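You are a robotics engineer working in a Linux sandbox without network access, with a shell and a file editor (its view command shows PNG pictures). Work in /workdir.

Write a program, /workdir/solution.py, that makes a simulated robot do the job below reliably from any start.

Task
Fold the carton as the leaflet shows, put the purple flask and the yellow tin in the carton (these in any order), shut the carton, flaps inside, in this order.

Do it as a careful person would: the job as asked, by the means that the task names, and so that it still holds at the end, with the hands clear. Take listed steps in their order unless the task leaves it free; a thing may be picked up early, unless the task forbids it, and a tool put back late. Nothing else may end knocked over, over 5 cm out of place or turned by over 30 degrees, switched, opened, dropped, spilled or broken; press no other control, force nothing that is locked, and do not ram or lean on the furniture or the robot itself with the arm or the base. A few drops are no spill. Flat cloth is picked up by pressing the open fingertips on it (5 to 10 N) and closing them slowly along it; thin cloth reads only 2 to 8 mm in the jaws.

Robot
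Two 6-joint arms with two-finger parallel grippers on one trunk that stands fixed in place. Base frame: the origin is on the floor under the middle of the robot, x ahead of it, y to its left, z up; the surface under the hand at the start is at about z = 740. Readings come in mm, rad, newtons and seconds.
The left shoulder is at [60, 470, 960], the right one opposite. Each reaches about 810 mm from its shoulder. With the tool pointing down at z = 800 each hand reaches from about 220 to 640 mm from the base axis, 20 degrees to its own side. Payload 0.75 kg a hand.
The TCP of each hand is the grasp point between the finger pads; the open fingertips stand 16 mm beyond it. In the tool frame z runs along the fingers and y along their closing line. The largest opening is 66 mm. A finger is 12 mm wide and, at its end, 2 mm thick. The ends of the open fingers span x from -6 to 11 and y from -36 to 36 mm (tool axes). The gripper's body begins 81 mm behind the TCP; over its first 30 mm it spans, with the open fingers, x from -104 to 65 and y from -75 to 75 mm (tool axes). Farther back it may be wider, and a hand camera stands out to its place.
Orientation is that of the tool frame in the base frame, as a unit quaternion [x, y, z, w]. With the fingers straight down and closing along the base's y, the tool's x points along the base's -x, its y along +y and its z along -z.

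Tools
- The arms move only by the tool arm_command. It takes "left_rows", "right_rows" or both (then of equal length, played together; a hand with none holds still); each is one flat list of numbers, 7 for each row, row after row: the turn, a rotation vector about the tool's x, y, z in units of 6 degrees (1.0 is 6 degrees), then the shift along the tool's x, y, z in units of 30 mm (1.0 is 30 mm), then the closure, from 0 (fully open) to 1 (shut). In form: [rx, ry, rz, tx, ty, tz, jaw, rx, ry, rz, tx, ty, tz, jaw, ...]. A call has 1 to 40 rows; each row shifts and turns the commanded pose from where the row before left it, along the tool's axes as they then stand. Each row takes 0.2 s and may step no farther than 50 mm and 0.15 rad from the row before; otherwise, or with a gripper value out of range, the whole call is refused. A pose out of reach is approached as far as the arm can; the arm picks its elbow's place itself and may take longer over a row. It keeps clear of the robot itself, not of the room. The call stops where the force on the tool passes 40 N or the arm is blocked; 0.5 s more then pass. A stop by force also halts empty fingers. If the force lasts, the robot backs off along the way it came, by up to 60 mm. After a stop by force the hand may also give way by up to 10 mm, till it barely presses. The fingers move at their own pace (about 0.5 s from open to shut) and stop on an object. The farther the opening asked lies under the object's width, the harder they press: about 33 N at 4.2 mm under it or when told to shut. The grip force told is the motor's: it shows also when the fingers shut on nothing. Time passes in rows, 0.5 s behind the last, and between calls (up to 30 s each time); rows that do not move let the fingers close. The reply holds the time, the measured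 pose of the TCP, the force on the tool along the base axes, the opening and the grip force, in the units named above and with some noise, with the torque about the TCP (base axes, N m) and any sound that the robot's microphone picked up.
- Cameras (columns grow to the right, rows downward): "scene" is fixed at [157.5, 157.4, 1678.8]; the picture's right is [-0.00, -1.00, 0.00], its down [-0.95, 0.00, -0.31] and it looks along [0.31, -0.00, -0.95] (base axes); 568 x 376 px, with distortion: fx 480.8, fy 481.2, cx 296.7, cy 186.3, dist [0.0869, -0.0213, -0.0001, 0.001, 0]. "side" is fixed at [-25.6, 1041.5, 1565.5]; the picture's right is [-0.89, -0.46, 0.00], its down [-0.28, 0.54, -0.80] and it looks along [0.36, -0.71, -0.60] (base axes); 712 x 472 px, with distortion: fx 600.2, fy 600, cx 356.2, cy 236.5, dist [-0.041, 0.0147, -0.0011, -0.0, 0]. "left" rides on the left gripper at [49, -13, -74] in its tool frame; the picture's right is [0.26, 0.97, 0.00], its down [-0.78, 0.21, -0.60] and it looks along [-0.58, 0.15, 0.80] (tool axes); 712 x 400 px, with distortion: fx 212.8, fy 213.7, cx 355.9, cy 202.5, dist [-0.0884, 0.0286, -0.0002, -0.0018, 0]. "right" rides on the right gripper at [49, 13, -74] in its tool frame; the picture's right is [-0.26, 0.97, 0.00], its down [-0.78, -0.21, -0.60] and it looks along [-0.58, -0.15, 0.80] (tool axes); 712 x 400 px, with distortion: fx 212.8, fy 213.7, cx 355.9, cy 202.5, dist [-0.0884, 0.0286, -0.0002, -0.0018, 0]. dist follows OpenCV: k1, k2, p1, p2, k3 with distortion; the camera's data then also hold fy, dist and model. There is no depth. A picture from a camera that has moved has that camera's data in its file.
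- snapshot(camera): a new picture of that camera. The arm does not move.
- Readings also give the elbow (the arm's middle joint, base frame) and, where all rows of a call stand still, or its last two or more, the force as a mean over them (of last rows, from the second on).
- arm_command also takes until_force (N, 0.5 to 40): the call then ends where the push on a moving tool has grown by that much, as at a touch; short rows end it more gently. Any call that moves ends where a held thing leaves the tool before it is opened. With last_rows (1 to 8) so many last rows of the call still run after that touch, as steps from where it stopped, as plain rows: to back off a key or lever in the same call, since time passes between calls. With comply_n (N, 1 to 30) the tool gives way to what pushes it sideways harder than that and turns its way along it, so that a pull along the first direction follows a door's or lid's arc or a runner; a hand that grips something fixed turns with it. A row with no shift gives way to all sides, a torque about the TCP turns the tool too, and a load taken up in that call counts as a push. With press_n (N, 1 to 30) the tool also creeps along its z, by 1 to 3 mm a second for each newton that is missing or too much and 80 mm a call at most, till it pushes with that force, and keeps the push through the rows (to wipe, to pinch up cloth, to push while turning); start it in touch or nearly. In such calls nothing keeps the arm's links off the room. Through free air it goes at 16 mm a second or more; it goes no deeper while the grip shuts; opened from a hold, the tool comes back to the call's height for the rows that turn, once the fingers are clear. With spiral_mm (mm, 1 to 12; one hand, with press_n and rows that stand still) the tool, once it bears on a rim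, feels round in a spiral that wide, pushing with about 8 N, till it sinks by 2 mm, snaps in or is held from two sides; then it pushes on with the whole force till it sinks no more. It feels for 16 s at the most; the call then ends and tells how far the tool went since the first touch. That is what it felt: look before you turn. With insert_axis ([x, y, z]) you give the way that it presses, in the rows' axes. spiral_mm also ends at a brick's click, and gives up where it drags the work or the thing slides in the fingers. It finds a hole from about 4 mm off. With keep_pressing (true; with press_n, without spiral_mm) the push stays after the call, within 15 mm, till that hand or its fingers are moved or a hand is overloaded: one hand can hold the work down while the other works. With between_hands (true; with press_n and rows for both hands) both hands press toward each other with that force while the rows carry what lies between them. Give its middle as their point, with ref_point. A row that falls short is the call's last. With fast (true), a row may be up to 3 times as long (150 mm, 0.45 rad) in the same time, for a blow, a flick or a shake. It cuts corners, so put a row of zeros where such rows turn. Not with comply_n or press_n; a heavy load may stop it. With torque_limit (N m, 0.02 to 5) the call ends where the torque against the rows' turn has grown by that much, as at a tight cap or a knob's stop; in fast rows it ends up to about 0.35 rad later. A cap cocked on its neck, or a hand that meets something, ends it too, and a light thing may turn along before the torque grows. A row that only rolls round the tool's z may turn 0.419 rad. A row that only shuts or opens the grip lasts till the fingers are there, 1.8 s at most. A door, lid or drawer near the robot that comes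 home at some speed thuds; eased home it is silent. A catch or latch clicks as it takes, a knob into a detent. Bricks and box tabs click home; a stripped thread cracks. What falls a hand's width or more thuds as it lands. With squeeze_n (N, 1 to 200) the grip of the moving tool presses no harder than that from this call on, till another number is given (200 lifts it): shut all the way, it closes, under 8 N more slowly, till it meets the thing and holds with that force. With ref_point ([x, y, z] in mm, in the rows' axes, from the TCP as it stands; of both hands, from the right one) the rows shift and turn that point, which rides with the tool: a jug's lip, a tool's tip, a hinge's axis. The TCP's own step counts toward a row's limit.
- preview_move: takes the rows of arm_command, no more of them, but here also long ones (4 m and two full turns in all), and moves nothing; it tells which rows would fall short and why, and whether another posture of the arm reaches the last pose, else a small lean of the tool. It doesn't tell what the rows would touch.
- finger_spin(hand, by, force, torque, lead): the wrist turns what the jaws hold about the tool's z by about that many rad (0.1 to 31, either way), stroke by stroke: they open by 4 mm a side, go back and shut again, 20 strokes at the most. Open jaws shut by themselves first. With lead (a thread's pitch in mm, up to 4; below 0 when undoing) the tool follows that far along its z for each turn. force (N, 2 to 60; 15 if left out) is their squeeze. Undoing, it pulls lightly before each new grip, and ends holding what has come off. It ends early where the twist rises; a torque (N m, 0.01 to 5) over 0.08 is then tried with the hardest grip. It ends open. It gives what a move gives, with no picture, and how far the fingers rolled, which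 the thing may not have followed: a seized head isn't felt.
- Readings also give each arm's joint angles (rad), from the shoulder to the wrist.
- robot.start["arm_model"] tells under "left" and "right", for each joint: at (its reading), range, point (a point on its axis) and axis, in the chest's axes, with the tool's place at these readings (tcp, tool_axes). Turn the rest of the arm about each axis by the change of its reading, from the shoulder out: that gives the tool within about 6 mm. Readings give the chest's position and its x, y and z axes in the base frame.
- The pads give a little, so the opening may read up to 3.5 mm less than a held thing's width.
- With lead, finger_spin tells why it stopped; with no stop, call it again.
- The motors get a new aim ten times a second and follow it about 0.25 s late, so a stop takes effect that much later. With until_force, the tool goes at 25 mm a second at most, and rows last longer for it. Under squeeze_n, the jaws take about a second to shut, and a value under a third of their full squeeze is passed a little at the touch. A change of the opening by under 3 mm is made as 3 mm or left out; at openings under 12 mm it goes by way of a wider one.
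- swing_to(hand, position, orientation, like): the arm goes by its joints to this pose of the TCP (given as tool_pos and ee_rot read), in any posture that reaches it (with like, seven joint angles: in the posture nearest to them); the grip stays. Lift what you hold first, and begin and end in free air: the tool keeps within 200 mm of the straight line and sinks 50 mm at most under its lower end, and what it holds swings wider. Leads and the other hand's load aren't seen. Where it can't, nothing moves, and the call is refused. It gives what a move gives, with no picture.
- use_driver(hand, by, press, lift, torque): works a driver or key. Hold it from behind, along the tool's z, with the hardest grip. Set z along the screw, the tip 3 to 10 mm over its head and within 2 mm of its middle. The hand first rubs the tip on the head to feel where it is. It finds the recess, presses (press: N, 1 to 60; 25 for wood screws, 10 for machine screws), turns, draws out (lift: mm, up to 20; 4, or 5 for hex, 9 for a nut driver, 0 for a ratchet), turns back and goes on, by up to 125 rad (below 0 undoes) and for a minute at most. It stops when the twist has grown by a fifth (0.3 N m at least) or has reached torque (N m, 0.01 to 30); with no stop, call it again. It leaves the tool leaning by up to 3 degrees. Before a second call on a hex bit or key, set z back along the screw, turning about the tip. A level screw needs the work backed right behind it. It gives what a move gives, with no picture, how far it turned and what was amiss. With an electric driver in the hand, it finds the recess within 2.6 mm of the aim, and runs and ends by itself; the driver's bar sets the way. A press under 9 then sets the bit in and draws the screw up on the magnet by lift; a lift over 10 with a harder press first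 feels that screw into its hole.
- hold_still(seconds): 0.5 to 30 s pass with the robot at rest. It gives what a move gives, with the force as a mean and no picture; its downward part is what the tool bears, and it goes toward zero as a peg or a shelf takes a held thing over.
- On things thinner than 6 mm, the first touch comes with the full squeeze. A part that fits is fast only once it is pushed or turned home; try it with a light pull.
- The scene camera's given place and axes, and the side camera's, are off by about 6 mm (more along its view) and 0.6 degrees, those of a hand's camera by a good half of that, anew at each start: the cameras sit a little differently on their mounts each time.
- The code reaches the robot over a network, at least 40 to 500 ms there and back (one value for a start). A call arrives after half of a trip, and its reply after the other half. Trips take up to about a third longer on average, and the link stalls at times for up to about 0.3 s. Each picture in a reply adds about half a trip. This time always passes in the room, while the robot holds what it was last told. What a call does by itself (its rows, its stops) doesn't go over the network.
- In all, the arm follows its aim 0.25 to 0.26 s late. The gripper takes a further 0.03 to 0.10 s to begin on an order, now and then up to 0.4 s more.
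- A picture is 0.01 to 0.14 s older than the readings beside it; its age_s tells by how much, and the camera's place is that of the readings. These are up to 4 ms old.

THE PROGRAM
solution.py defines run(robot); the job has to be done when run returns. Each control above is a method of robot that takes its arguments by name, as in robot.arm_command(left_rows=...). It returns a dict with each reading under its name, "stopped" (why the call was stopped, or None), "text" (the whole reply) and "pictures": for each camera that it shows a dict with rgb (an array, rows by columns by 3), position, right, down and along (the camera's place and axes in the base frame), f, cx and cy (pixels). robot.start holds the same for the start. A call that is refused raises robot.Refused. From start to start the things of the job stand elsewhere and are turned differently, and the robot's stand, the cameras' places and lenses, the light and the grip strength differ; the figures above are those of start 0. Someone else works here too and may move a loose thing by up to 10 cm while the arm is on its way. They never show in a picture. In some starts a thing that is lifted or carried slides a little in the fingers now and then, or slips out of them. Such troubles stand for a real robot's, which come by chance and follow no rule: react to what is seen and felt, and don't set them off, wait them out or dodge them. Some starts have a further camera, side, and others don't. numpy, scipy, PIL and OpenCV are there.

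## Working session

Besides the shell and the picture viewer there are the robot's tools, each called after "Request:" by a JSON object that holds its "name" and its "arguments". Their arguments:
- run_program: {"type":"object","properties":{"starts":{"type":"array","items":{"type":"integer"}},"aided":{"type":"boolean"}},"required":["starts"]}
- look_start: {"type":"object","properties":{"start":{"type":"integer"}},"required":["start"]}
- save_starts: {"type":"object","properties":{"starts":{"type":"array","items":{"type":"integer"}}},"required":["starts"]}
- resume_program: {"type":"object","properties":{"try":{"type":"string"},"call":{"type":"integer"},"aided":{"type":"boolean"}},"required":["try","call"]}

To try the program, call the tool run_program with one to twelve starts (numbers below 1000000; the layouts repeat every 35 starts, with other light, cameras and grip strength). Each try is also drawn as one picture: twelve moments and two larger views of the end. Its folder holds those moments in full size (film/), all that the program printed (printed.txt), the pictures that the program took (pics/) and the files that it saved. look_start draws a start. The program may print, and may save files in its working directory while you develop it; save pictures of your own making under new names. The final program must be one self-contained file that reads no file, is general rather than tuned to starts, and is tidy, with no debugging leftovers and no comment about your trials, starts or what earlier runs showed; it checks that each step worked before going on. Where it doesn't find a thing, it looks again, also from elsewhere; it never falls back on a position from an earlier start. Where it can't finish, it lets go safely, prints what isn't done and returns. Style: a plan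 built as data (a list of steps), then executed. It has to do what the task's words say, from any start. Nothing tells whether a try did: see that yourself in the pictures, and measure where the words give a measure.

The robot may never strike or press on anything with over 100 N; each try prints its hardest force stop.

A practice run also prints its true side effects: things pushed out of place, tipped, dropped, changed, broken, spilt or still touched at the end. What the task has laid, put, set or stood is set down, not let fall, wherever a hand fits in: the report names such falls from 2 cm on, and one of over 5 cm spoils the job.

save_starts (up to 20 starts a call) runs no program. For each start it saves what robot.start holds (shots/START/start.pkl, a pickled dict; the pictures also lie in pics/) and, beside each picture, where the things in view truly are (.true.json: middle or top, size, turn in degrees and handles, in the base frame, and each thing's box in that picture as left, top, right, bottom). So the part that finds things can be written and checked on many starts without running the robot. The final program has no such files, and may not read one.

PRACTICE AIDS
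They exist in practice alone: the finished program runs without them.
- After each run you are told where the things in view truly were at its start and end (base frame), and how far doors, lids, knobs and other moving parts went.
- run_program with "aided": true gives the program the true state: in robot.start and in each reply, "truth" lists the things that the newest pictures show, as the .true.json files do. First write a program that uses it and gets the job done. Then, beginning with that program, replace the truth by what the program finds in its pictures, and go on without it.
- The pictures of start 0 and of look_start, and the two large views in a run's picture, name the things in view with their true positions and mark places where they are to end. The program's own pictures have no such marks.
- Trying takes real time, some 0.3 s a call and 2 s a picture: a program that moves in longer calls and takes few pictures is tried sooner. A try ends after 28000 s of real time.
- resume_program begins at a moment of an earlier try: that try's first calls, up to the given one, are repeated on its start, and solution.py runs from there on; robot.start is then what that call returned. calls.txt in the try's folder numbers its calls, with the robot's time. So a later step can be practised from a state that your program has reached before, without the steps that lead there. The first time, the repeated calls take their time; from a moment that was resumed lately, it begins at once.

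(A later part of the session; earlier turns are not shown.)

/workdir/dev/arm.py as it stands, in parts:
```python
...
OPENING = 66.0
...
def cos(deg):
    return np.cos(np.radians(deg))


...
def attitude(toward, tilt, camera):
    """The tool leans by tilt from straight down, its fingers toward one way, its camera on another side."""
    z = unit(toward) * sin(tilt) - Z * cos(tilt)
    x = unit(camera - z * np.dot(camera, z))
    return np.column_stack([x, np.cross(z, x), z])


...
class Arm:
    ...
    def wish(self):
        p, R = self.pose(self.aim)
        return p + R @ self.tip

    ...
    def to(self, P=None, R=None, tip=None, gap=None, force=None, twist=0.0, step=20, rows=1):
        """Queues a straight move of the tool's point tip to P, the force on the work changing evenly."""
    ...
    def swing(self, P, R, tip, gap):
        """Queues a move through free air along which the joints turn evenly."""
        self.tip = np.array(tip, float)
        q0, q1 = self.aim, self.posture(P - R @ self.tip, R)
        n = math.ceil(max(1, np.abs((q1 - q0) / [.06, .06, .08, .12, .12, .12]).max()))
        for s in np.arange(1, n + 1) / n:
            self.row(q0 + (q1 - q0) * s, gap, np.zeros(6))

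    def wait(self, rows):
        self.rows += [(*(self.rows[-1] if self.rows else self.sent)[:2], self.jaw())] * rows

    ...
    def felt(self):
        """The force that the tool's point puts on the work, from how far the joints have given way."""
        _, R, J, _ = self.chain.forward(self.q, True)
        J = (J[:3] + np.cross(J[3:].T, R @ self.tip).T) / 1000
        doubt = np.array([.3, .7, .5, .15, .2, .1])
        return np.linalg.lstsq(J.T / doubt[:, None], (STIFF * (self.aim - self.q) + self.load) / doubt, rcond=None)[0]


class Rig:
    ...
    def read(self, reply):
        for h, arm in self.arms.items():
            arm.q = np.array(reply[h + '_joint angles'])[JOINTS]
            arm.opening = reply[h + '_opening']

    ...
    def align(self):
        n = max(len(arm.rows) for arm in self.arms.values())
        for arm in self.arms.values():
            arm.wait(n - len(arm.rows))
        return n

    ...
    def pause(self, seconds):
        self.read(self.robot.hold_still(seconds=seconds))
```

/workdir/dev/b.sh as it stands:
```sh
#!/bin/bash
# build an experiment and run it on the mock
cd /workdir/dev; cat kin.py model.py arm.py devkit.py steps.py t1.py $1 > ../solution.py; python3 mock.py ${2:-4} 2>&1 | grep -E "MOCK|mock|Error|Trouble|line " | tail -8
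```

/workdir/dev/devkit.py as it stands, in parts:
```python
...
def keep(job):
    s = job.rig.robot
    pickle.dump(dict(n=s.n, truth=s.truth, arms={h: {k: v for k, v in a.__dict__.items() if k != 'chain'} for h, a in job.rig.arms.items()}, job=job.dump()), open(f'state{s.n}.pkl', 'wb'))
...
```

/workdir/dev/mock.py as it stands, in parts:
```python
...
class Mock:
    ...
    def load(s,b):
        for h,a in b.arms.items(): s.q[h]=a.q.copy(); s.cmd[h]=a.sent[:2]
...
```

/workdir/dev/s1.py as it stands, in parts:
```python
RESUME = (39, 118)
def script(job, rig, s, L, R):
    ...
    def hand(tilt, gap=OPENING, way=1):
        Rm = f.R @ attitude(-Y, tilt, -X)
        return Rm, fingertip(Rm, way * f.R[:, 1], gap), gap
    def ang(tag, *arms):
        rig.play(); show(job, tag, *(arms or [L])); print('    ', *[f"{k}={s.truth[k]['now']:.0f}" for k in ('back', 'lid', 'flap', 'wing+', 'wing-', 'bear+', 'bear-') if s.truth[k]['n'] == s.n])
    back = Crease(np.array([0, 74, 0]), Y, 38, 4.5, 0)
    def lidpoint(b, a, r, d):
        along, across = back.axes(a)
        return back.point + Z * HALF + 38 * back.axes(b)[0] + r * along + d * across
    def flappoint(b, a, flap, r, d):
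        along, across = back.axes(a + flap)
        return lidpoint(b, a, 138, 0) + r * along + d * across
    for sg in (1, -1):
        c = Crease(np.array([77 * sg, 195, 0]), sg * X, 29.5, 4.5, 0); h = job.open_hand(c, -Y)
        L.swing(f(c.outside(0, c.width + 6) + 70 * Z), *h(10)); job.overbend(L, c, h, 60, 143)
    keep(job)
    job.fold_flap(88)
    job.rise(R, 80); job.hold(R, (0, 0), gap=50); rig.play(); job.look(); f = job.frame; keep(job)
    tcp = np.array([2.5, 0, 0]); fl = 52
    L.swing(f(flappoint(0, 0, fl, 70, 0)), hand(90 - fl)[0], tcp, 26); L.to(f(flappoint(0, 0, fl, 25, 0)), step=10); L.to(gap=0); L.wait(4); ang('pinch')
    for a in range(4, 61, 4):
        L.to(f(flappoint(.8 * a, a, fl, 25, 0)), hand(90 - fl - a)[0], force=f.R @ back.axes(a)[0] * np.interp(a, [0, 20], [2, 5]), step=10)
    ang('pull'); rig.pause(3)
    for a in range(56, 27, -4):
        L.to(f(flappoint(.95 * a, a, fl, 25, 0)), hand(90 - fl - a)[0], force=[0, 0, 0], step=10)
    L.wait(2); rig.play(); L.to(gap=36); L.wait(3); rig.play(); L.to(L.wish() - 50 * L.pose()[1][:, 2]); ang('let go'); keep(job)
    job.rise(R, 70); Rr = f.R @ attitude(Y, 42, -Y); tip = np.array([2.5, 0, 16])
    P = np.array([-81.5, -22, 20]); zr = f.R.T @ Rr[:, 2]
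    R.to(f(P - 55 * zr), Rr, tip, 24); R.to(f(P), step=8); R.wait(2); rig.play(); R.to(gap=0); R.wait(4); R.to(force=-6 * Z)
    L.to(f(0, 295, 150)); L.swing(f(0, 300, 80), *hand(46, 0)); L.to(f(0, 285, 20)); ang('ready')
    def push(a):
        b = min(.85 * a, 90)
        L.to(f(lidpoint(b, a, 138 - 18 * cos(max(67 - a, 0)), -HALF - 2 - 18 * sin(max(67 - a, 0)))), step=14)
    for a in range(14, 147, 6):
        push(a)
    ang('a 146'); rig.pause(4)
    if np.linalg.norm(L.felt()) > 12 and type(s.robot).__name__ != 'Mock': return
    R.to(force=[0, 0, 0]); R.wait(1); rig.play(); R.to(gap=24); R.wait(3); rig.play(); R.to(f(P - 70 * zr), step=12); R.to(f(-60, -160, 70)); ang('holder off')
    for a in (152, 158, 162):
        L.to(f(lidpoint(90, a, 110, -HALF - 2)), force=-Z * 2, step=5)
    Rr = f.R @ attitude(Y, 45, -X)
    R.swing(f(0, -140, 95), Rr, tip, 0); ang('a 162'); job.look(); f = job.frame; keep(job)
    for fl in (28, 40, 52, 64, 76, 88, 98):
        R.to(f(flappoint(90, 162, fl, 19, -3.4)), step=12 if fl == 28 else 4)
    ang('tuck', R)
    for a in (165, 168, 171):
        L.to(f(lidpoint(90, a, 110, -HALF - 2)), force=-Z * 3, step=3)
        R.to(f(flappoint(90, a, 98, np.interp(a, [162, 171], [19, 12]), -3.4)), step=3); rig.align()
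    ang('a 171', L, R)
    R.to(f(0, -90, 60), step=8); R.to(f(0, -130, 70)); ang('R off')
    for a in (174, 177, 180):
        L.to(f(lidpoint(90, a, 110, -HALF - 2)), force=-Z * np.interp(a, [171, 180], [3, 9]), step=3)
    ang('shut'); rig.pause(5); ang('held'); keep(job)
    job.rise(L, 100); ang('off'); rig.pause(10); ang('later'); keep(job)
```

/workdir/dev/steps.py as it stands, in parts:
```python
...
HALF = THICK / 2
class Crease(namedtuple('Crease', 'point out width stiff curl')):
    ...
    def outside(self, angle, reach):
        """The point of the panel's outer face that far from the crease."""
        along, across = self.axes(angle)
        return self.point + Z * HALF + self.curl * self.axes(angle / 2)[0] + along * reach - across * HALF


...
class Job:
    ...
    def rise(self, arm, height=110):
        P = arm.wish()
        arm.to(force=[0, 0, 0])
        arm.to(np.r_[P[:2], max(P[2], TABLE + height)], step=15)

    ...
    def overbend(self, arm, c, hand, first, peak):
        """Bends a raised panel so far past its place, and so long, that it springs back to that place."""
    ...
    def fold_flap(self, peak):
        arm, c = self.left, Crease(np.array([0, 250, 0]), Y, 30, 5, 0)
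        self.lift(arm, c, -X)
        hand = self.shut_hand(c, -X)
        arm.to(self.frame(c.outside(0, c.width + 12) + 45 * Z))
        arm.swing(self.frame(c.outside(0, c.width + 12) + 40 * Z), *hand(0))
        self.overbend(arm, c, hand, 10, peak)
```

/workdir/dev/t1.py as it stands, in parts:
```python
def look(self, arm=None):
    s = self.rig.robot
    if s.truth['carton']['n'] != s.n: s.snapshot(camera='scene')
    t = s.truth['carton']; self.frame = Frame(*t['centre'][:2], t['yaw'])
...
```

Request:
{"name": "resume_program", "arguments": {"try": "039_start4", "call": 118, "aided": true}}

```text
start 4: the program crashed; ended at 558 s after 36 calls; force stops 1, the hardest at 40 N; side effects: kit box lid is still touched; picture: runs/051_start4/film.png
truly, at the start (base frame, mm): carton middle [344.0, -38.0, 741.0], turned 6.0 degrees; purple flask middle [524.0, 21.0, 753.0], turned 123.0 degrees; carton inside top [344.0, -36.0, 743.0], turned 6.0 degrees; yellow tin middle [525.0, -186.0, 753.0], turned -146.0 degrees; carton lid middle [324.0, 142.0, 741.0], turned to 0.0 degrees (shut 90.0, open 0.0); carton back wall middle [334.0, 55.0, 741.0], turned to -0.0 degrees (shut 90.0, open 0.0); carton right lid wing middle [414.0, 155.0, 741.0], turned to 0.0 degrees (shut 90.0, open 0.0); carton left lid wing middle [233.0, 135.0, 741.0], turned to 0.0 degrees (shut 90.0, open 0.0); carton right back ear middle [434.0, 65.0, 741.0], turned to 0.0 degrees (shut 90.0, open 0.0); carton lid flap middle [314.0, 225.0, 741.0], turned to 0.0 degrees (shut 90.0, open 0.0); carton inner wall middle [360.0, -175.0, 741.0], turned to 0.0 degrees (shut 90.0, open 0.0); carton left back ear middle [234.0, 43.0, 741.0], turned to 0.0 degrees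 (shut 90.0, open 0.0); carton wall top middle [357.0, -153.0, 741.0], turned to 0.0 degrees (shut 90.0, open 0.0); carton front wall middle [355.0, -130.0, 741.0], turned to -0.0 degrees (shut 90.0, open 0.0); carton left front ear middle [255.0, -143.0, 741.0], turned to 0.0 degrees (shut 90.0, open 0.0); battery cell middle [350.0, -372.0, 752.0], turned -90.0 degrees
truly, at the end (base frame, mm): carton middle [397.0, -141.0, 741.0], turned 3.0 degrees; purple flask middle [524.0, 21.0, 753.0], turned 123.0 degrees; carton inside top [397.0, -139.0, 743.0], turned 3.0 degrees; yellow tin middle [525.0, -186.0, 753.0], turned -146.0 degrees; carton lid middle [396.0, -119.0, 826.0], turned to 46.6 degrees (shut 90.0, open 0.0); carton wall top middle [400.0, -212.0, 780.0], turned to 84.8 degrees (shut 90.0, open 0.0); carton lid flap middle [399.0, -184.0, 872.0], turned to 44.8 degrees (shut 90.0, open 0.0); carton front wall middle [401.0, -215.0, 761.0], turned to 89.2 degrees (shut 90.0, open 0.0); carton inner wall middle [400.0, -208.0, 761.0], turned to 94.1 degrees (shut 90.0, open 0.0); carton left front ear middle [342.0, -214.0, 761.0], turned to 89.8 degrees (shut 90.0, open 0.0); carton right lid wing middle [478.0, -126.0, 818.0], turned to 70.6 degrees (shut 90.0, open 0.0); carton left lid wing middle [316.0, -133.0, 818.0], turned to 75.3 degrees (shut 90.0, open 0.0); carton right front ear middle [459.0, -209.0, 761.0], turned to 89.5 degrees (shut 90.0, open 0.0); carton back wall middle [394.0, -67.0, 761.0], turned to 90.8 degrees (shut 90.0, open 0.0); carton right back ear middle [455.0, -69.0, 761.0], turned to 92.6 degrees (shut 90.0, open 0.0); carton left back ear middle [334.0, -74.0, 761.0], turned to 92.5 degrees (shut 90.0, open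 0.0)
truly, parts that move: carton lid turns from 90 (shut) to 0 (open) degrees: 0 at the start, -0.2 to 46.9 on the way, 46.6 at the end; carton back wall turns from 90 (shut) to 0 (open) degrees: -0 at the start, -0.2 to 91.1 on the way, 90.8 at the end; carton right lid wing turns from 90 (shut) to 0 (open) degrees: 0 at the start, 0 to 139.5 on the way, 70.6 at the end; carton left lid wing turns from 90 (shut) to 0 (open) degrees: 0 at the start, 0 to 141.6 on the way, 75.3 at the end; carton right back ear turns from 90 (shut) to 0 (open) degrees: 0 at the start, 0 to 95.8 on the way, 92.6 at the end; carton lid flap turns from 90 (shut) to 0 (open) degrees: 0 at the start, 0 to 90.1 on the way, 44.8 at the end; carton inner wall turns from 90 (shut) to 0 (open) degrees: 0 at the start, 0 to 94.3 on the way, 94.1 at the end; carton left back ear turns from 90 (shut) to 0 (open) degrees: 0 at the start, 0 to 96.9 on the way, 92.5 at the end
back=20 lid=-0 flap=51 bear+=84 bear-=85
143 ready l(-0.5 287.8 20.9) e(1.3 0.6 0.8) F(-0.0 -1.7 -1.0) C374,-59,743 y5 t1  g26 pk11
     back=20 lid=-0 flap=51 wing+=76 wing-=82 bear-=85
145 a 146 l(0.8 -15.2 120.6) e(5.0 0.2 11.2) F(3.6 -10.7 -9.0) C378,-65,741 y1 t0 side-=89 bear-=93 back=91 lid=46 wing-=80 g25 pk26
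     back=91 lid=46 flap=50 wing+=76 wing-=80 bear-=93
149 holder off l(-0.6 -15.2 120.5) e(4.5 -2.8 11.1) F(0.7 -2.9 -6.2) C379,-68,741 y1 t0 bear+=96 bear-=96? wing-=78 g26 pk15
     back=91 lid=46 flap=50 wing+=76 wing-=78 bear+=96
150 a 162 l(-0.1 -8.7 113.8) e(8.4 -7.4 37.1) F(5.5 -13.3 -23.0) C383,-85,741 y1 t0  g26 pk28
     back=91 lid=47 flap=50 wing+=74 wing-=76
151 tuck r(2.3 -63.5 64.9) e(2.3 0.4 0.9) F(-0.7 -0.1 -0.1) C383,-85,741 y1 t0  g25 pk27
     back=91 lid=47 flap=50 wing+=74 wing-=76
152 a 171 l(-1.0 10.4 96.4) e(9.6 -6.0 36.4) F(4.4 -13.4 -22.1) r(-8.8 -17.4 49.4) e(2.9 -2.1 0.3) F(-0.8 2.0 -0.6) C395,-135,741 y3 t0 wing+=71 wing-=75 flap=45 g25 pk31
     back=91 lid=47 flap=45 wing+=71 wing-=75
153 R off l(-0.4 11.1 96.0) e(10.1 -6.4 36.0) F(3.4 -11.4 -21.1) C395,-136,741 y3 t0 bear+=91 bear-=91 g26 pk29
     back=91 lid=47 flap=45 wing+=71 wing-=75 bear+=91 bear-=91
   ! 154 stops so far: 1, the hardest at 40 N
   ! 154 stopped in row 6 (left hand): the force on the tool passed its limit at 40 N (the readings are from after the stop); the commanded pose is now the measured one
Traceback (most recent call last):
  File "solution.py", line 645, in run
    script(job, rig, s, job.left, job.right)
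    ~~~~~~^^^^^^^^^^^^^^^^^^^^^^^^^^^^^^^^^^
  File "solution.py", line 703, in script
    ang('shut'); rig.pause(5); ang('held'); keep(job)
    ~~~^^^^^^^^
  File "solution.py", line 655, in ang
    rig.play(); show(job, tag, *(arms or [L])); print('    ', *[f"{k}={s.truth[k]['now']:.0f}" for k in ('back', 'lid', 'flap', 'wing+', 'wing-', 'bear+', 'bear-') if s.truth[k]['n'] == s.n])
    ~~~~~~~~^^
  File "solution.py", line 296, in play
    raise Trouble(f"a move was cut short: {reply['stopped'] or 'out of reach'}")
<run_path>.Trouble: a move was cut short: stopped in row 6 (left hand): the force on the tool passed its limit at 40 N (the readings are from after the stop); the commanded pose is now the measured one
```

```bash
cd /workdir; head -26 runs/051_start4/printed.txt | grep -v " k[0-9]"
```

```text
120 peak l(38.1 203.3 8.7) e(-8.7 2.0 -6.3) F(-1.7 1.4 0.7) r(2.2 140.3 2.6) e(11.7 -7.9 -0.2) F(2.6 8.4 -21.7) C379,-58,742 y5 t0  g0 pk14
121 held l(36.5 204.8 5.4) e(-10.2 3.5 -9.6) F(-2.1 2.1 4.3) C379,-58,742 y5 t0  g0 pk14
122 done l(76.6 200.9 69.6) e(1.4 -0.3 -0.4) F(-1.5 1.0 1.2) C378,-58,742 y5 t0 wing+=76 g0 pk21
123 peak l(-70.2 202.1 15.5) e(3.6 0.9 0.5) F(1.5 -0.6 -5.6) r(2.1 139.6 2.2) e(9.6 -8.4 -0.7) F(-2.0 9.9 -23.2) C377,-58,742 y5 t0 wing-=120 g1 pk27
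124 held l(-68.7 201.5 15.1) e(5.1 0.4 0.1) F(0.3 0.2 -4.1) C377,-58,742 y5 t0 wing-=125 g2 pk24
125 done l(-101.9 200.8 68.1) e(-0.7 -0.3 -1.9) F(-0.3 2.5 4.4) C377,-58,742 y5 t0 wing-=82 g0 pk17
130 prised 50.4/56.1 l(1.1 223.9 2.8) e(1.1 1.9 -0.1) F(-2.0 -5.9 -16.0) C377,-58,742 y5 t0 flap=28 g6 pk28
131 released True l(0.8 287.6 8.4) e(0.8 1.6 0.4) F(-0.0 -1.9 -2.1) C377,-58,742 y5 t0 flap=9 g0 pk19
132 peak l(8.9 251.1 25.0) e(5.0 0.3 2.6) F(-1.5 -6.0 -3.8) r(2.6 141.2 3.6) e(6.2 -5.5 0.7) F(1.5 10.9 -22.9) C373,-57,742 y5 t0 flap=86 g0 pk16
133 held l(7.9 249.4 24.3) e(4.0 -1.4 1.9) F(-2.3 -2.3 -1.1) C373,-57,742 y5 t0 flap=90 g0 pk15
134 done l(5.3 275.3 68.8) e(1.4 1.2 -1.3) F(-0.0 -1.5 -2.1) C373,-57,742 y5 t0 flap=51 g0 pk22
136 pinch l(2.9 266.2 23.9) e(2.8 -0.2 2.8) F(-0.6 -1.7 -3.7) C372,-58,741 y5 t0  g33 pk21
     back=0 lid=-0 flap=51 bear+=84 bear-=85
137 pull l(0.8 159.4 173.5) e(-0.3 -0.5 1.2) F(-0.5 3.8 4.8) C371,-58,741 y5 t0 bear-=87 back=48 lid=10 flap=53 g33 pk21
     back=48 lid=10 flap=53 bear+=85 bear-=87
141 let go l(1.5 244.1 157.0) e(0.6 -0.9 -0.0) F(-0.4 0.6 -0.0) C371,-59,741 y5 t0 bear-=85 back=20 flap=51 g0 pk23
     back=20 lid=-0 flap=51 bear+=84 bear-=85
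143 ready l(-0.5 287.8 20.9) e(1.3 0.6 0.8) F(-0.0 -1.7 -1.0) C374,-59,743 y5 t1  g26 pk11
     back=20 lid=-0 flap=51 wing+=76 wing-=82 bear-=85
145 a 146 l(0.8 -15.2 120.6) e(5.0 0.2 11.2) F(3.6 -10.7 -9.0) C378,-65,741 y1 t0 side-=89 bear-=93 back=91 lid=46 wing-=80 g25 pk26
     back=91 lid=46 flap=50 wing+=76 wing-=80 bear-=93
149 holder off l(-0.6 -15.2 120.5) e(4.5 -2.8 11.1) F(0.7 -2.9 -6.2) C379,-68,741 y1 t0 bear+=96 bear-=96? wing-=78 g26 pk15
     back=91 lid=46 flap=50 wing+=76 wing-=78 bear+=96
150 a 162 l(-0.1 -8.7 113.8) e(8.4 -7.4 37.1) F(5.5 -13.3 -23.0) C383,-85,741 y1 t0  g26 pk28
     back=91 lid=47 flap=50 wing+=74 wing-=76
```

```bash
cd /workdir; python3 - <<'E'
import pickle,numpy as np
for run in ('051','039'):
  log=pickle.load(open(f'runs/{run}_start4/log.pkl','rb'))
  for l in log[:9] if run=='051' else log[-16:]:
    r=l['r']
    if 'left_joint angles' in r: print(run,l['n'],l['call'],len(l['kw'].get('left_rows',[]))//7,np.round(r['left_joint angles'],2),np.round(r['left_tool_pos']))
E
```

```text
051 120 arm_command 34 [0.69 0.58 0.   1.81 0.38 0.71 2.  ] [365. 157. 766.]
051 121 hold_still 0 [0.69 0.58 0.   1.81 0.38 0.71 2.  ] [364. 157. 764.]
051 122 arm_command 18 [0.64 0.51 0.   1.67 0.31 0.89 2.05] [404. 158. 826.]
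051 123 arm_command 32 [0.87 0.43 0.   2.08 0.15 0.35 2.36] [317. 149. 774.]
051 124 hold_still 0 [0.87 0.43 0.   2.08 0.15 0.35 2.35] [318. 149. 774.]
051 125 arm_command 18 [0.95 0.26 0.   2.12 0.06 0.48 2.51] [287. 146. 826.]
051 126 arm_command 19 [0.73 0.42 0.   2.   0.06 0.66 0.73] [345. 205. 785.]
051 127 arm_command 16 [0.73 0.53 0.   1.92 0.05 0.64 0.73] [357. 196. 758.]
039 117 hold_still 0 [0.88 0.43 0.   2.08 0.14 0.36 2.37] [315. 148. 775.]
039 118 arm_command 17 [0.95 0.25 0.   2.13 0.06 0.49 2.51] [285. 146. 829.]
039 119 arm_command 19 [0.73 0.42 0.   1.99 0.06 0.66 0.72] [345. 204. 786.]
039 120 arm_command 15 [0.74 0.5  0.   1.98 0.06 0.61 0.73] [344. 199. 759.]
039 121 arm_command 3 [0.75 0.5  0.   1.97 0.04 0.62 0.75] [344. 201. 758.]
039 122 arm_command 3 [0.75 0.51 0.   1.97 0.03 0.63 0.76] [344. 202. 758.]
039 123 arm_command 3 [0.76 0.51 0.   1.96 0.01 0.63 0.78] [344. 200. 758.]
039 124 arm_command 3 [0.76 0.51 0.   1.96 0.   0.65 0.8 ] [344. 200. 758.]
039 125 arm_command 22 [ 0.86  0.62  0.    1.73 -0.22  1.    1.03] [347. 194. 765.]
039 126 arm_command 12 [0.74 0.48 0.   1.98 0.04 0.64 0.74] [345. 204. 767.]
039 127 arm_command 40 [ 0.51  0.49  0.    2.26  1.6   0.56 -0.94] [337. 194. 764.]
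039 128 arm_command 1 [ 0.51  0.5   0.    2.26  1.61  0.56 -0.96] [337. 192. 762.]
039 129 hold_still 0 [ 0.51  0.5   0.    2.25  1.62  0.56 -0.96] [338. 192. 761.]
039 130 arm_command 18 [ 0.45  0.27  0.    2.3   1.22  0.58 -0.58] [336. 222. 818.]
039 131 arm_command 25 [ 0.78  0.24  0.    1.8   0.12  0.98 -0.1 ] [346. 160. 907.]
```

```bash
cd /workdir; python3 - <<'E'
import pickle,numpy as np
from scipy.spatial.transform import Rotation as Rot
st=pickle.load(open('runs/039_start4/state118.pkl','rb')); p,R,_=st['arms']['left']['sent']
log=pickle.load(open('runs/051_start4/log.pkl','rb'))
rows=np.reshape(log[1]['kw']['left_rows'],(-1,7)); print(log[1]['kw'].keys())
C=Rot.from_euler('z',5,degrees=True).as_matrix(); o=np.array([364,-53,740])
for r in rows:
    p=p+R@r[3:6]*30; R=R@Rot.from_rotvec(np.radians(6)*r[:3]).as_matrix()
    g=66*(1-r[6])
    print(*[np.round(C.T@(p+R@[2.5,s*g/2,16]-o)) for s in (1,-1)], round(g))
E
```

```text
dict_keys(['left_rows', 'right_rows'])
[-74. 192.  73.] [ -8. 190.  81.] 66
[-59. 189.  74.] [  7. 187.  80.] 66
[-44. 186.  74.] [ 21. 184.  80.] 66
[-30. 185.  75.] [ 36. 183.  79.] 66
[-16. 185.  76.] [ 50. 182.  79.] 66
[ -1. 186.  77.] [ 65. 183.  79.] 66
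[ 13. 187.  78.] [ 79. 185.  78.] 66
[ 26. 190.  79.] [ 92. 188.  78.] 66
[ 40. 194.  80.] [106. 191.  77.] 66
[ 53. 199.  82.] [118. 196.  77.] 66
[ 49. 201.  62.] [115. 198.  57.] 66
[ 48. 201.  46.] [114. 198.  41.] 66
[ 48. 202.  30.] [113. 198.  25.] 66
[ 47. 202.  15.] [113. 198.  10.] 66
[ 45. 201.  12.] [111. 197.   7.] 66
[ 44. 200.  10.] [109. 196.   5.] 66
[ 43. 200.   8.] [109. 196.   3.] 66
[ 44. 194.  29.] [110. 190.  26.] 66
[ 39. 194.  32.] [105. 190.  29.] 66
[ 34. 194.  35.] [100. 190.  31.] 66
[ 29. 195.  38.] [ 95. 190.  34.] 66
[ 24. 195.  40.] [ 90. 190.  36.] 66
[ 23. 197.  42.] [ 89. 192.  38.] 66
[ 19. 197.  44.] [ 85. 192.  40.] 66
[ 13. 195.  44.] [ 79. 190.  40.] 66
[ 10. 195.  44.] [ 75. 190.  40.] 66
[  6. 196.  43.] [ 72. 191.  39.] 66
[  3. 196.  42.] [ 69. 191.  38.] 66
[ -0. 196.  41.] [ 66. 191.  36.] 66
[ -3. 197.  39.] [ 63. 192.  35.] 66
[ -6. 197.  37.] [ 60. 192.  33.] 66
[ -8. 198.  35.] [ 58. 193.  31.] 66
[-12. 201.  26.] [ 53. 195.  20.] 66
[-17. 205.  15.] [ 49. 199.   8.] 66
```

```bash
cd /workdir; python3 - <<'E'
s=open('dev/s1.py').read()
s=s.replace("        L.swing(f(c.outside(0, c.width + 6) + 70 * Z), *h(10)); job.overbend(L, c, h, 60, 143)","        L.to(L.wish() + f.R @ [0, 60, 0]); L.to(f(c.outside(0, c.width + 6) + 50 * Z + 60 * Y), *h(10)); L.to(f(c.outside(0, c.width + 6) + 50 * Z)); L.wait(2); job.overbend(L, c, h, 60, 145)")
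s=s.replace("    keep(job)\n    job.fold_flap(88)","    keep(job)\n    if min(s.truth['wing+']['now'], s.truth['wing-']['now']) < 85 and type(s.robot).__name__ != 'Mock': return\n    job.fold_flap(88)")
s=s.replace("ang('a 146'); rig.pause(4)\n    if np.linalg.norm(L.felt()) > 12","ang('a 146'); rig.pause(4)\n    if s.truth['lid']['now'] < 49")
open('dev/s1.py','w').write(s)
E
dev/b.sh s1.py
```

```text
mock time 186.0
```

Request:
{"name": "resume_program", "arguments": {"try": "039_start4", "call": 118, "aided": true}}

```text
start 4: the program ran to its end; ended at 591 s after 44 calls; force stops 0; side effects: kit box lid is still touched; picture: runs/052_start4/film.png
truly, at the start (base frame, mm): carton middle [344.0, -38.0, 741.0], turned 6.0 degrees; purple flask middle [524.0, 21.0, 753.0], turned 123.0 degrees; carton inside top [344.0, -36.0, 743.0], turned 6.0 degrees; yellow tin middle [525.0, -186.0, 753.0], turned -146.0 degrees; carton lid middle [324.0, 142.0, 741.0], turned to 0.0 degrees (shut 90.0, open 0.0); carton back wall middle [334.0, 55.0, 741.0], turned to -0.0 degrees (shut 90.0, open 0.0); carton right lid wing middle [414.0, 155.0, 741.0], turned to 0.0 degrees (shut 90.0, open 0.0); carton left lid wing middle [233.0, 135.0, 741.0], turned to 0.0 degrees (shut 90.0, open 0.0); carton right back ear middle [434.0, 65.0, 741.0], turned to 0.0 degrees (shut 90.0, open 0.0); carton lid flap middle [314.0, 225.0, 741.0], turned to 0.0 degrees (shut 90.0, open 0.0); carton inner wall middle [360.0, -175.0, 741.0], turned to 0.0 degrees (shut 90.0, open 0.0); carton left back ear middle [234.0, 43.0, 741.0], turned to 0.0 degrees (shut 90.0, open 0.0); carton wall top middle [357.0, -153.0, 741.0], turned to 0.0 degrees (shut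 90.0, open 0.0); carton front wall middle [355.0, -130.0, 741.0], turned to -0.0 degrees (shut 90.0, open 0.0); carton left front ear middle [255.0, -143.0, 741.0], turned to 0.0 degrees (shut 90.0, open 0.0); battery cell middle [350.0, -372.0, 752.0], turned -90.0 degrees
truly, at the end (base frame, mm): carton middle [373.0, -84.0, 741.0], turned 5.0 degrees; purple flask middle [524.0, 21.0, 753.0], turned 123.0 degrees; carton inside top [373.0, -83.0, 743.0], turned 5.0 degrees; yellow tin middle [525.0, -186.0, 753.0], turned -146.0 degrees; carton lid flap middle [377.0, -130.0, 862.0], turned to 21.4 degrees (shut 90.0, open 0.0); carton lid middle [370.0, -59.0, 819.0], turned to 66.0 degrees (shut 90.0, open 0.0); carton wall top middle [379.0, -155.0, 780.0], turned to 84.9 degrees (shut 90.0, open 0.0); carton front wall middle [380.0, -158.0, 761.0], turned to 89.2 degrees (shut 90.0, open 0.0); carton inner wall middle [379.0, -151.0, 761.0], turned to 94.0 degrees (shut 90.0, open 0.0); carton right lid wing middle [446.0, -62.0, 809.0], turned to 97.1 degrees (shut 90.0, open 0.0); carton left lid wing middle [294.0, -77.0, 809.0], turned to 88.4 degrees (shut 90.0, open 0.0); carton right front ear middle [438.0, -149.0, 761.0], turned to 89.5 degrees (shut 90.0, open 0.0); carton back wall middle [365.0, -7.0, 760.0], turned to 78.8 degrees (shut 90.0, open 0.0); carton right side middle [454.0, -77.0, 761.0], turned to 88.7 degrees (shut 90.0, open 0.0); carton left side middle [292.0, -92.0, 761.0], turned to 90.1 degrees (shut 90.0, open 0.0); carton right back ear middle [426.0, -8.0, 761.0], turned to 88.4 degrees (shut 90.0, open 0.0)
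truly, parts that move: carton lid turns from 90 (shut) to 0 (open) degrees: 0 at the start, -0.2 to 87.7 on the way, 66 at the end; carton back wall turns from 90 (shut) to 0 (open) degrees: -0 at the start, -0.2 to 90.7 on the way, 78.8 at the end; carton right lid wing turns from 90 (shut) to 0 (open) degrees: 0 at the start, 0 to 166.1 on the way, 97.1 at the end; carton left lid wing turns from 90 (shut) to 0 (open) degrees: 0 at the start, 0 to 149.5 on the way, 88.4 at the end; carton right back ear turns from 90 (shut) to 0 (open) degrees: 0 at the start, 0 to 90.2 on the way, 88.4 at the end; carton lid flap turns from 90 (shut) to 0 (open) degrees: 0 at the start, 0 to 88.4 on the way, 21.4 at the end; carton inner wall turns from 90 (shut) to 0 (open) degrees: 0 at the start, 0 to 94.2 on the way, 94 at the end; carton left back ear turns from 90 (shut) to 0 (open) degrees: 0 at the start, 0 to 90.1 on the way, 88.7 at the end
 done l(1.6 276.8 68.9) e(2.6 1.3 -1.1) F(0.3 -3.4 -2.2) C366,-54,742 y5 t0 flap=50 g0 pk20
141 pinch l(-2.4 267.8 25.9) e(2.2 1.4 4.8) F(2.9 -8.3 -10.8) C366,-55,741 y4 t0  g33 pk24
     back=0 lid=-0 flap=51 wing+=97 wing-=88 bear+=84 bear-=85
142 pull l(-3.1 159.3 174.9) e(-0.4 -0.7 2.5) F(0.6 2.5 1.6) C366,-55,741 y4 t0 bear-=87 back=46 lid=11 flap=54 g33 pk21
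     back=46 lid=11 flap=54 wing+=97 wing-=88 bear+=84 bear-=87
146 let go l(-2.7 243.7 156.5) e(1.5 -0.9 -0.6) F(-0.9 0.6 0.3) C366,-56,741 y4 t0 bear-=85 back=19 flap=50 g0 pk22
     back=19 lid=0 flap=50 wing+=97 wing-=88 bear+=84 bear-=85
148 ready l(-1.1 287.6 18.8) e(0.8 1.4 -1.2) F(-1.1 -0.1 2.8) C368,-55,743 y5 t1  g26 pk11
     back=19 lid=-0 flap=50 wing+=97 wing-=88 bear+=84 bear-=85
150 a 146 l(0.4 -22.4 113.4) e(1.9 -1.0 4.1) F(0.6 -2.8 -2.4) C368,-56,741 y4 t0 side-=90 bear+=90 bear-=90 back=91 lid=52 g26 pk15
     back=91 lid=52 flap=49 wing+=97 wing-=88 bear+=90 bear-=90
154 holder off l(-0.4 -21.5 112.3) e(2.2 -2.2 3.0) F(-0.8 1.0 -0.4) C369,-58,741 y5 t0 flap=47 g26 pk12
     back=91 lid=52 flap=47 wing+=97 wing-=88 bear+=90 bear-=90
155 a 162 l(-1.7 -23.2 75.4) e(0.7 -0.8 -1.2) F(-1.0 2.5 -0.1) C369,-61,741 y5 t0 lid=69 g26 pk11
     back=91 lid=69 flap=47 wing+=97 wing-=88 bear+=90 bear-=90
156 tuck r(1.2 -78.0 63.8) e(1.5 -0.0 -0.1) F(0.5 1.0 -0.6) C368,-47,741 y5 t0 lid=74 flap=50 g26 pk11
     back=90 lid=74 flap=50 wing+=97 wing-=88 bear+=90 bear-=90
157 a 171 l(-1.4 -45.1 57.2) e(0.7 0.8 -2.8) F(0.8 -3.2 -3.2) r(-1.3 -78.2 48.1) e(0.8 -0.4 -0.9) F(-1.3 -0.9 1.4) C370,-49,741 y5 t0 lid=82 g26 pk16
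     back=91 lid=82 flap=50 wing+=97 wing-=88 bear+=90 bear-=90
158 R off l(-1.2 -45.4 56.7) e(0.8 0.6 -3.3) F(0.4 -2.1 -2.5) C370,-49,741 y5 t0  g26 pk14
     back=91 lid=82 flap=50 wing+=97 wing-=88 bear+=90 bear-=90
159 shut l(-2.0 -46.5 44.2) e(0.9 0.3 1.4) F(0.3 -1.9 -10.0) C371,-50,741 y5 t0 lid=88 flap=7 g25 pk22
     back=91 lid=88 flap=7 wing+=97 wing-=88 bear+=90 bear-=90
160 held l(-2.2 -45.8 43.8) e(0.6 -0.0 1.0) F(0.3 -1.5 -9.9) C371,-51,741 y5 t0  g26 pk19
     back=91 lid=88 flap=7 wing+=97 wing-=88 bear+=90 bear-=90
161 off l(-2.7 -23.6 100.4) e(-0.9 -0.8 0.4) F(-0.1 1.4 0.0) C372,-74,741 y5 t0 back=81 lid=68 flap=21 g26 pk10
     back=81 lid=68 flap=21 wing+=97 wing-=88 bear+=89 bear-=89
162 later l(-2.0 -15.4 106.7) e(0.0 -2.6 6.7) F(0.9 -1.3 -3.1) C373,-84,741 y5 t0 bear+=88 back=79 lid=66 g26 pk7
     back=79 lid=66 flap=21 wing+=97 wing-=88 bear+=88 bear-=89
```

```bash
cd /workdir; head -9 runs/052_start4/printed.txt | grep -v " k[0-9]"
```

```text
120 peak l(56.9 196.6 11.6) e(-1.9 1.4 -2.9) F(-3.1 -0.5 -3.9) r(2.5 141.7 2.5) e(-0.6 -0.4 -0.4) F(4.4 2.6 -19.7) C366,-53,742 y5 t0 wing+=161 g1 pk16
121 held l(54.7 196.8 9.9) e(-4.1 1.6 -4.6) F(-2.6 0.2 -2.1) C366,-53,742 y5 t0 wing+=166 g1 pk16
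122 done l(88.4 195.4 70.5) e(2.3 0.2 0.4) F(0.2 -1.3 -2.1) C366,-53,742 y5 t0 wing+=98 g0 pk19
123 peak l(-58.7 195.1 15.0) e(4.1 -0.0 0.5) F(-0.3 2.3 -1.3) r(0.7 141.2 2.4) e(-2.4 -0.9 -0.5) F(-0.3 4.0 -21.7) C366,-53,742 y5 t0 wing-=147 g1 pk25
124 held l(-56.6 195.6 14.2) e(5.1 -0.5 -0.2) F(-1.3 3.1 0.4) C365,-54,742 y5 t0 wing-=150 g0 pk24
125 done l(-89.6 195.5 67.9) e(-0.5 -0.6 -2.1) F(-0.6 2.5 4.7) C365,-54,742 y5 t0 wing-=88 g0 pk19
129 prised 52.2/59.0 l(0.3 222.9 2.7) e(0.3 3.9 -0.1) F(-0.3 -7.9 -19.0) C365,-54,742 y5 t0 flap=25 g5 pk28
130 released False l(1.6 286.2 8.6) e(1.6 0.2 0.6) F(-0.3 -1.6 -3.2) C365,-54,742 y5 t0 flap=8 g0 pk18
```

```bash
cd /workdir; cp dev/s1.py dev/s_lid.py; python3 - <<'E'
s=open('dev/s1.py').read()
s=s.replace("RESUME = (39, 118)","RESUME = (52, 155)")
a=s.index("    for sg in (1, -1):")
s=s[:a]+'''    tip = np.array([2.5, 0, 16])
    def clamp(a):
        """upper fingertip on the lid, lower one behind the back wall"""
        tilt = 180 - a + 12
        for r in np.arange(70, 40, -.25):
            P = lidpoint(90, a, r, -HALF - .5)
            if P[1] + 66 * cos(tilt) > 76.5: break
        return f(P), *hand(tilt, OPENING, -1)
    L.to(f(lidpoint(90, 160, 100, -HALF - .5)), *hand(16, 0, -1), force=[0, 0, 0]); L.to(f(lidpoint(90, 160, 80, -HALF - .5)), *hand(16, 66, -1), rows=4)
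    L.to(f(lidpoint(90, 160, 48, -HALF - .5)), step=8); L.to(f(lidpoint(90, 160, 48, -HALF - .5)), *hand(32, 66, -1)); L.to(*clamp(160), step=4); ang('clamp'); job.look(); f = job.frame
    Rr = f.R @ attitude(Y, 25, -X)
    R.to(f(0, -105, 48), Rr); R.to(f(0, -80, 47), step=4); ang('half', L, R)
    R.to(f(0, -61.5, 47), force=f.R @ [0, 3, 0], step=3); ang('tuck', L, R); keep(job)
    for a in (163, 166, 169, 172):
        L.to(*clamp(a), force=-Z * 3, step=3)
        R.to(f(0, np.interp(a, [163, 172], [-61.5, -64]), 47), step=3); rig.align()
    ang('a 172', L, R)
    R.to(f(0, -90, 55), force=[0, 0, 0], step=8); R.to(f(0, -130, 70)); ang('R off')
    for a in (175, 178, 180):
        L.to(*clamp(a), force=-Z * np.interp(a, [172, 180], [3, 10]), step=3)
    ang('shut'); rig.pause(5); ang('held'); keep(job)
    job.rise(L, 120); ang('off'); rig.pause(10); ang('later'); keep(job)
'''
open('dev/s1.py','w').write(s)
E
dev/b.sh s1.py
```

```text
mock time 34.800000000000004
```

```bash
cd /workdir; ls dev; cat dev/s1.py; cat dev/b.sh; wc -l dev/*.py solution.py
```

```text
arm.py
arm0.py
b.sh
base0.py
cam.py
devkit.py
e1.py
e2.py
e3.py
e4.py
e5.py
e6.py
fing.py
fit0.py
fit1.py
fit2.py
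fit3.py
fit4.py
fit5.py
fit6.py
fit7.py
hist.py
kin.py
lay.py
mock.py
model.py
off.py
s1.py
s2.py
s_lid.py
sheet.py
steps.py
t1.py
RESUME = (52, 155)
def script(job, rig, s, L, R):
    f = job.frame
    def hand(tilt, gap=OPENING, way=1):
        Rm = f.R @ attitude(-Y, tilt, -X)
        return Rm, fingertip(Rm, way * f.R[:, 1], gap), gap
    def ang(tag, *arms):
        rig.play(); show(job, tag, *(arms or [L])); print('    ', *[f"{k}={s.truth[k]['now']:.0f}" for k in ('back', 'lid', 'flap', 'wing+', 'wing-', 'bear+', 'bear-') if s.truth[k]['n'] == s.n])
    back = Crease(np.array([0, 74, 0]), Y, 38, 4.5, 0)
    def lidpoint(b, a, r, d):
        along, across = back.axes(a)
        return back.point + Z * HALF + 38 * back.axes(b)[0] + r * along + d * across
    def flappoint(b, a, flap, r, d):
        along, across = back.axes(a + flap)
        return lidpoint(b, a, 138, 0) + r * along + d * across
    tip = np.array([2.5, 0, 16])
    def clamp(a):
        """upper fingertip on the lid, lower one behind the back wall"""
        tilt = 180 - a + 12
        for r in np.arange(70, 40, -.25):
            P = lidpoint(90, a, r, -HALF - .5)
            if P[1] + 66 * cos(tilt) > 76.5: break
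        return f(P), *hand(tilt, OPENING, -1)
    L.to(f(lidpoint(90, 160, 100, -HALF - .5)), *hand(16, 0, -1), force=[0, 0, 0]); L.to(f(lidpoint(90, 160, 80, -HALF - .5)), *hand(16, 66, -1), rows=4)
    L.to(f(lidpoint(90, 160, 48, -HALF - .5)), step=8); L.to(f(lidpoint(90, 160, 48, -HALF - .5)), *hand(32, 66, -1)); L.to(*clamp(160), step=4); ang('clamp'); job.look(); f = job.frame
    Rr = f.R @ attitude(Y, 25, -X)
    R.to(f(0, -105, 48), Rr); R.to(f(0, -80, 47), step=4); ang('half', L, R)
    R.to(f(0, -61.5, 47), force=f.R @ [0, 3, 0], step=3); ang('tuck', L, R); keep(job)
    for a in (163, 166, 169, 172):
        L.to(*clamp(a), force=-Z * 3, step=3)
        R.to(f(0, np.interp(a, [163, 172], [-61.5, -64]), 47), step=3); rig.align()
    ang('a 172', L, R)
    R.to(f(0, -90, 55), force=[0, 0, 0], step=8); R.to(f(0, -130, 70)); ang('R off')
    for a in (175, 178, 180):
        L.to(*clamp(a), force=-Z * np.interp(a, [172, 180], [3, 10]), step=3)
    ang('shut'); rig.pause(5); ang('held'); keep(job)
    job.rise(L, 120); ang('off'); rig.pause(10); ang('later'); keep(job)
#!/bin/bash
# build an experiment and run it on the mock
cd /workdir/dev; cat kin.py model.py arm.py devkit.py steps.py t1.py $1 > ../solution.py; python3 mock.py ${2:-4} 2>&1 | grep -E "MOCK|mock|Error|Trouble|line " | tail -8
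   203 dev/arm.py
   126 dev/arm0.py
    75 dev/base0.py
    30 dev/cam.py
    38 dev/devkit.py
    20 dev/e1.py
    25 dev/e2.py
    26 dev/e3.py
    19 dev/e4.py
    26 dev/e5.py
    24 dev/e6.py
    14 dev/fing.py
   101 dev/fit0.py
    35 dev/fit1.py
    19 dev/fit2.py
    28 dev/fit3.py
    14 dev/fit4.py
    31 dev/fit5.py
    20 dev/fit6.py
    10 dev/fit7.py
     6 dev/hist.py
    56 dev/kin.py
    22 dev/lay.py
    39 dev/mock.py
    40 dev/model.py
    17 dev/off.py
    37 dev/s1.py
    39 dev/s2.py
    58 dev/s_lid.py
    25 dev/sheet.py
   286 dev/steps.py
    24 dev/t1.py
   684 solution.py
  2217 total
```

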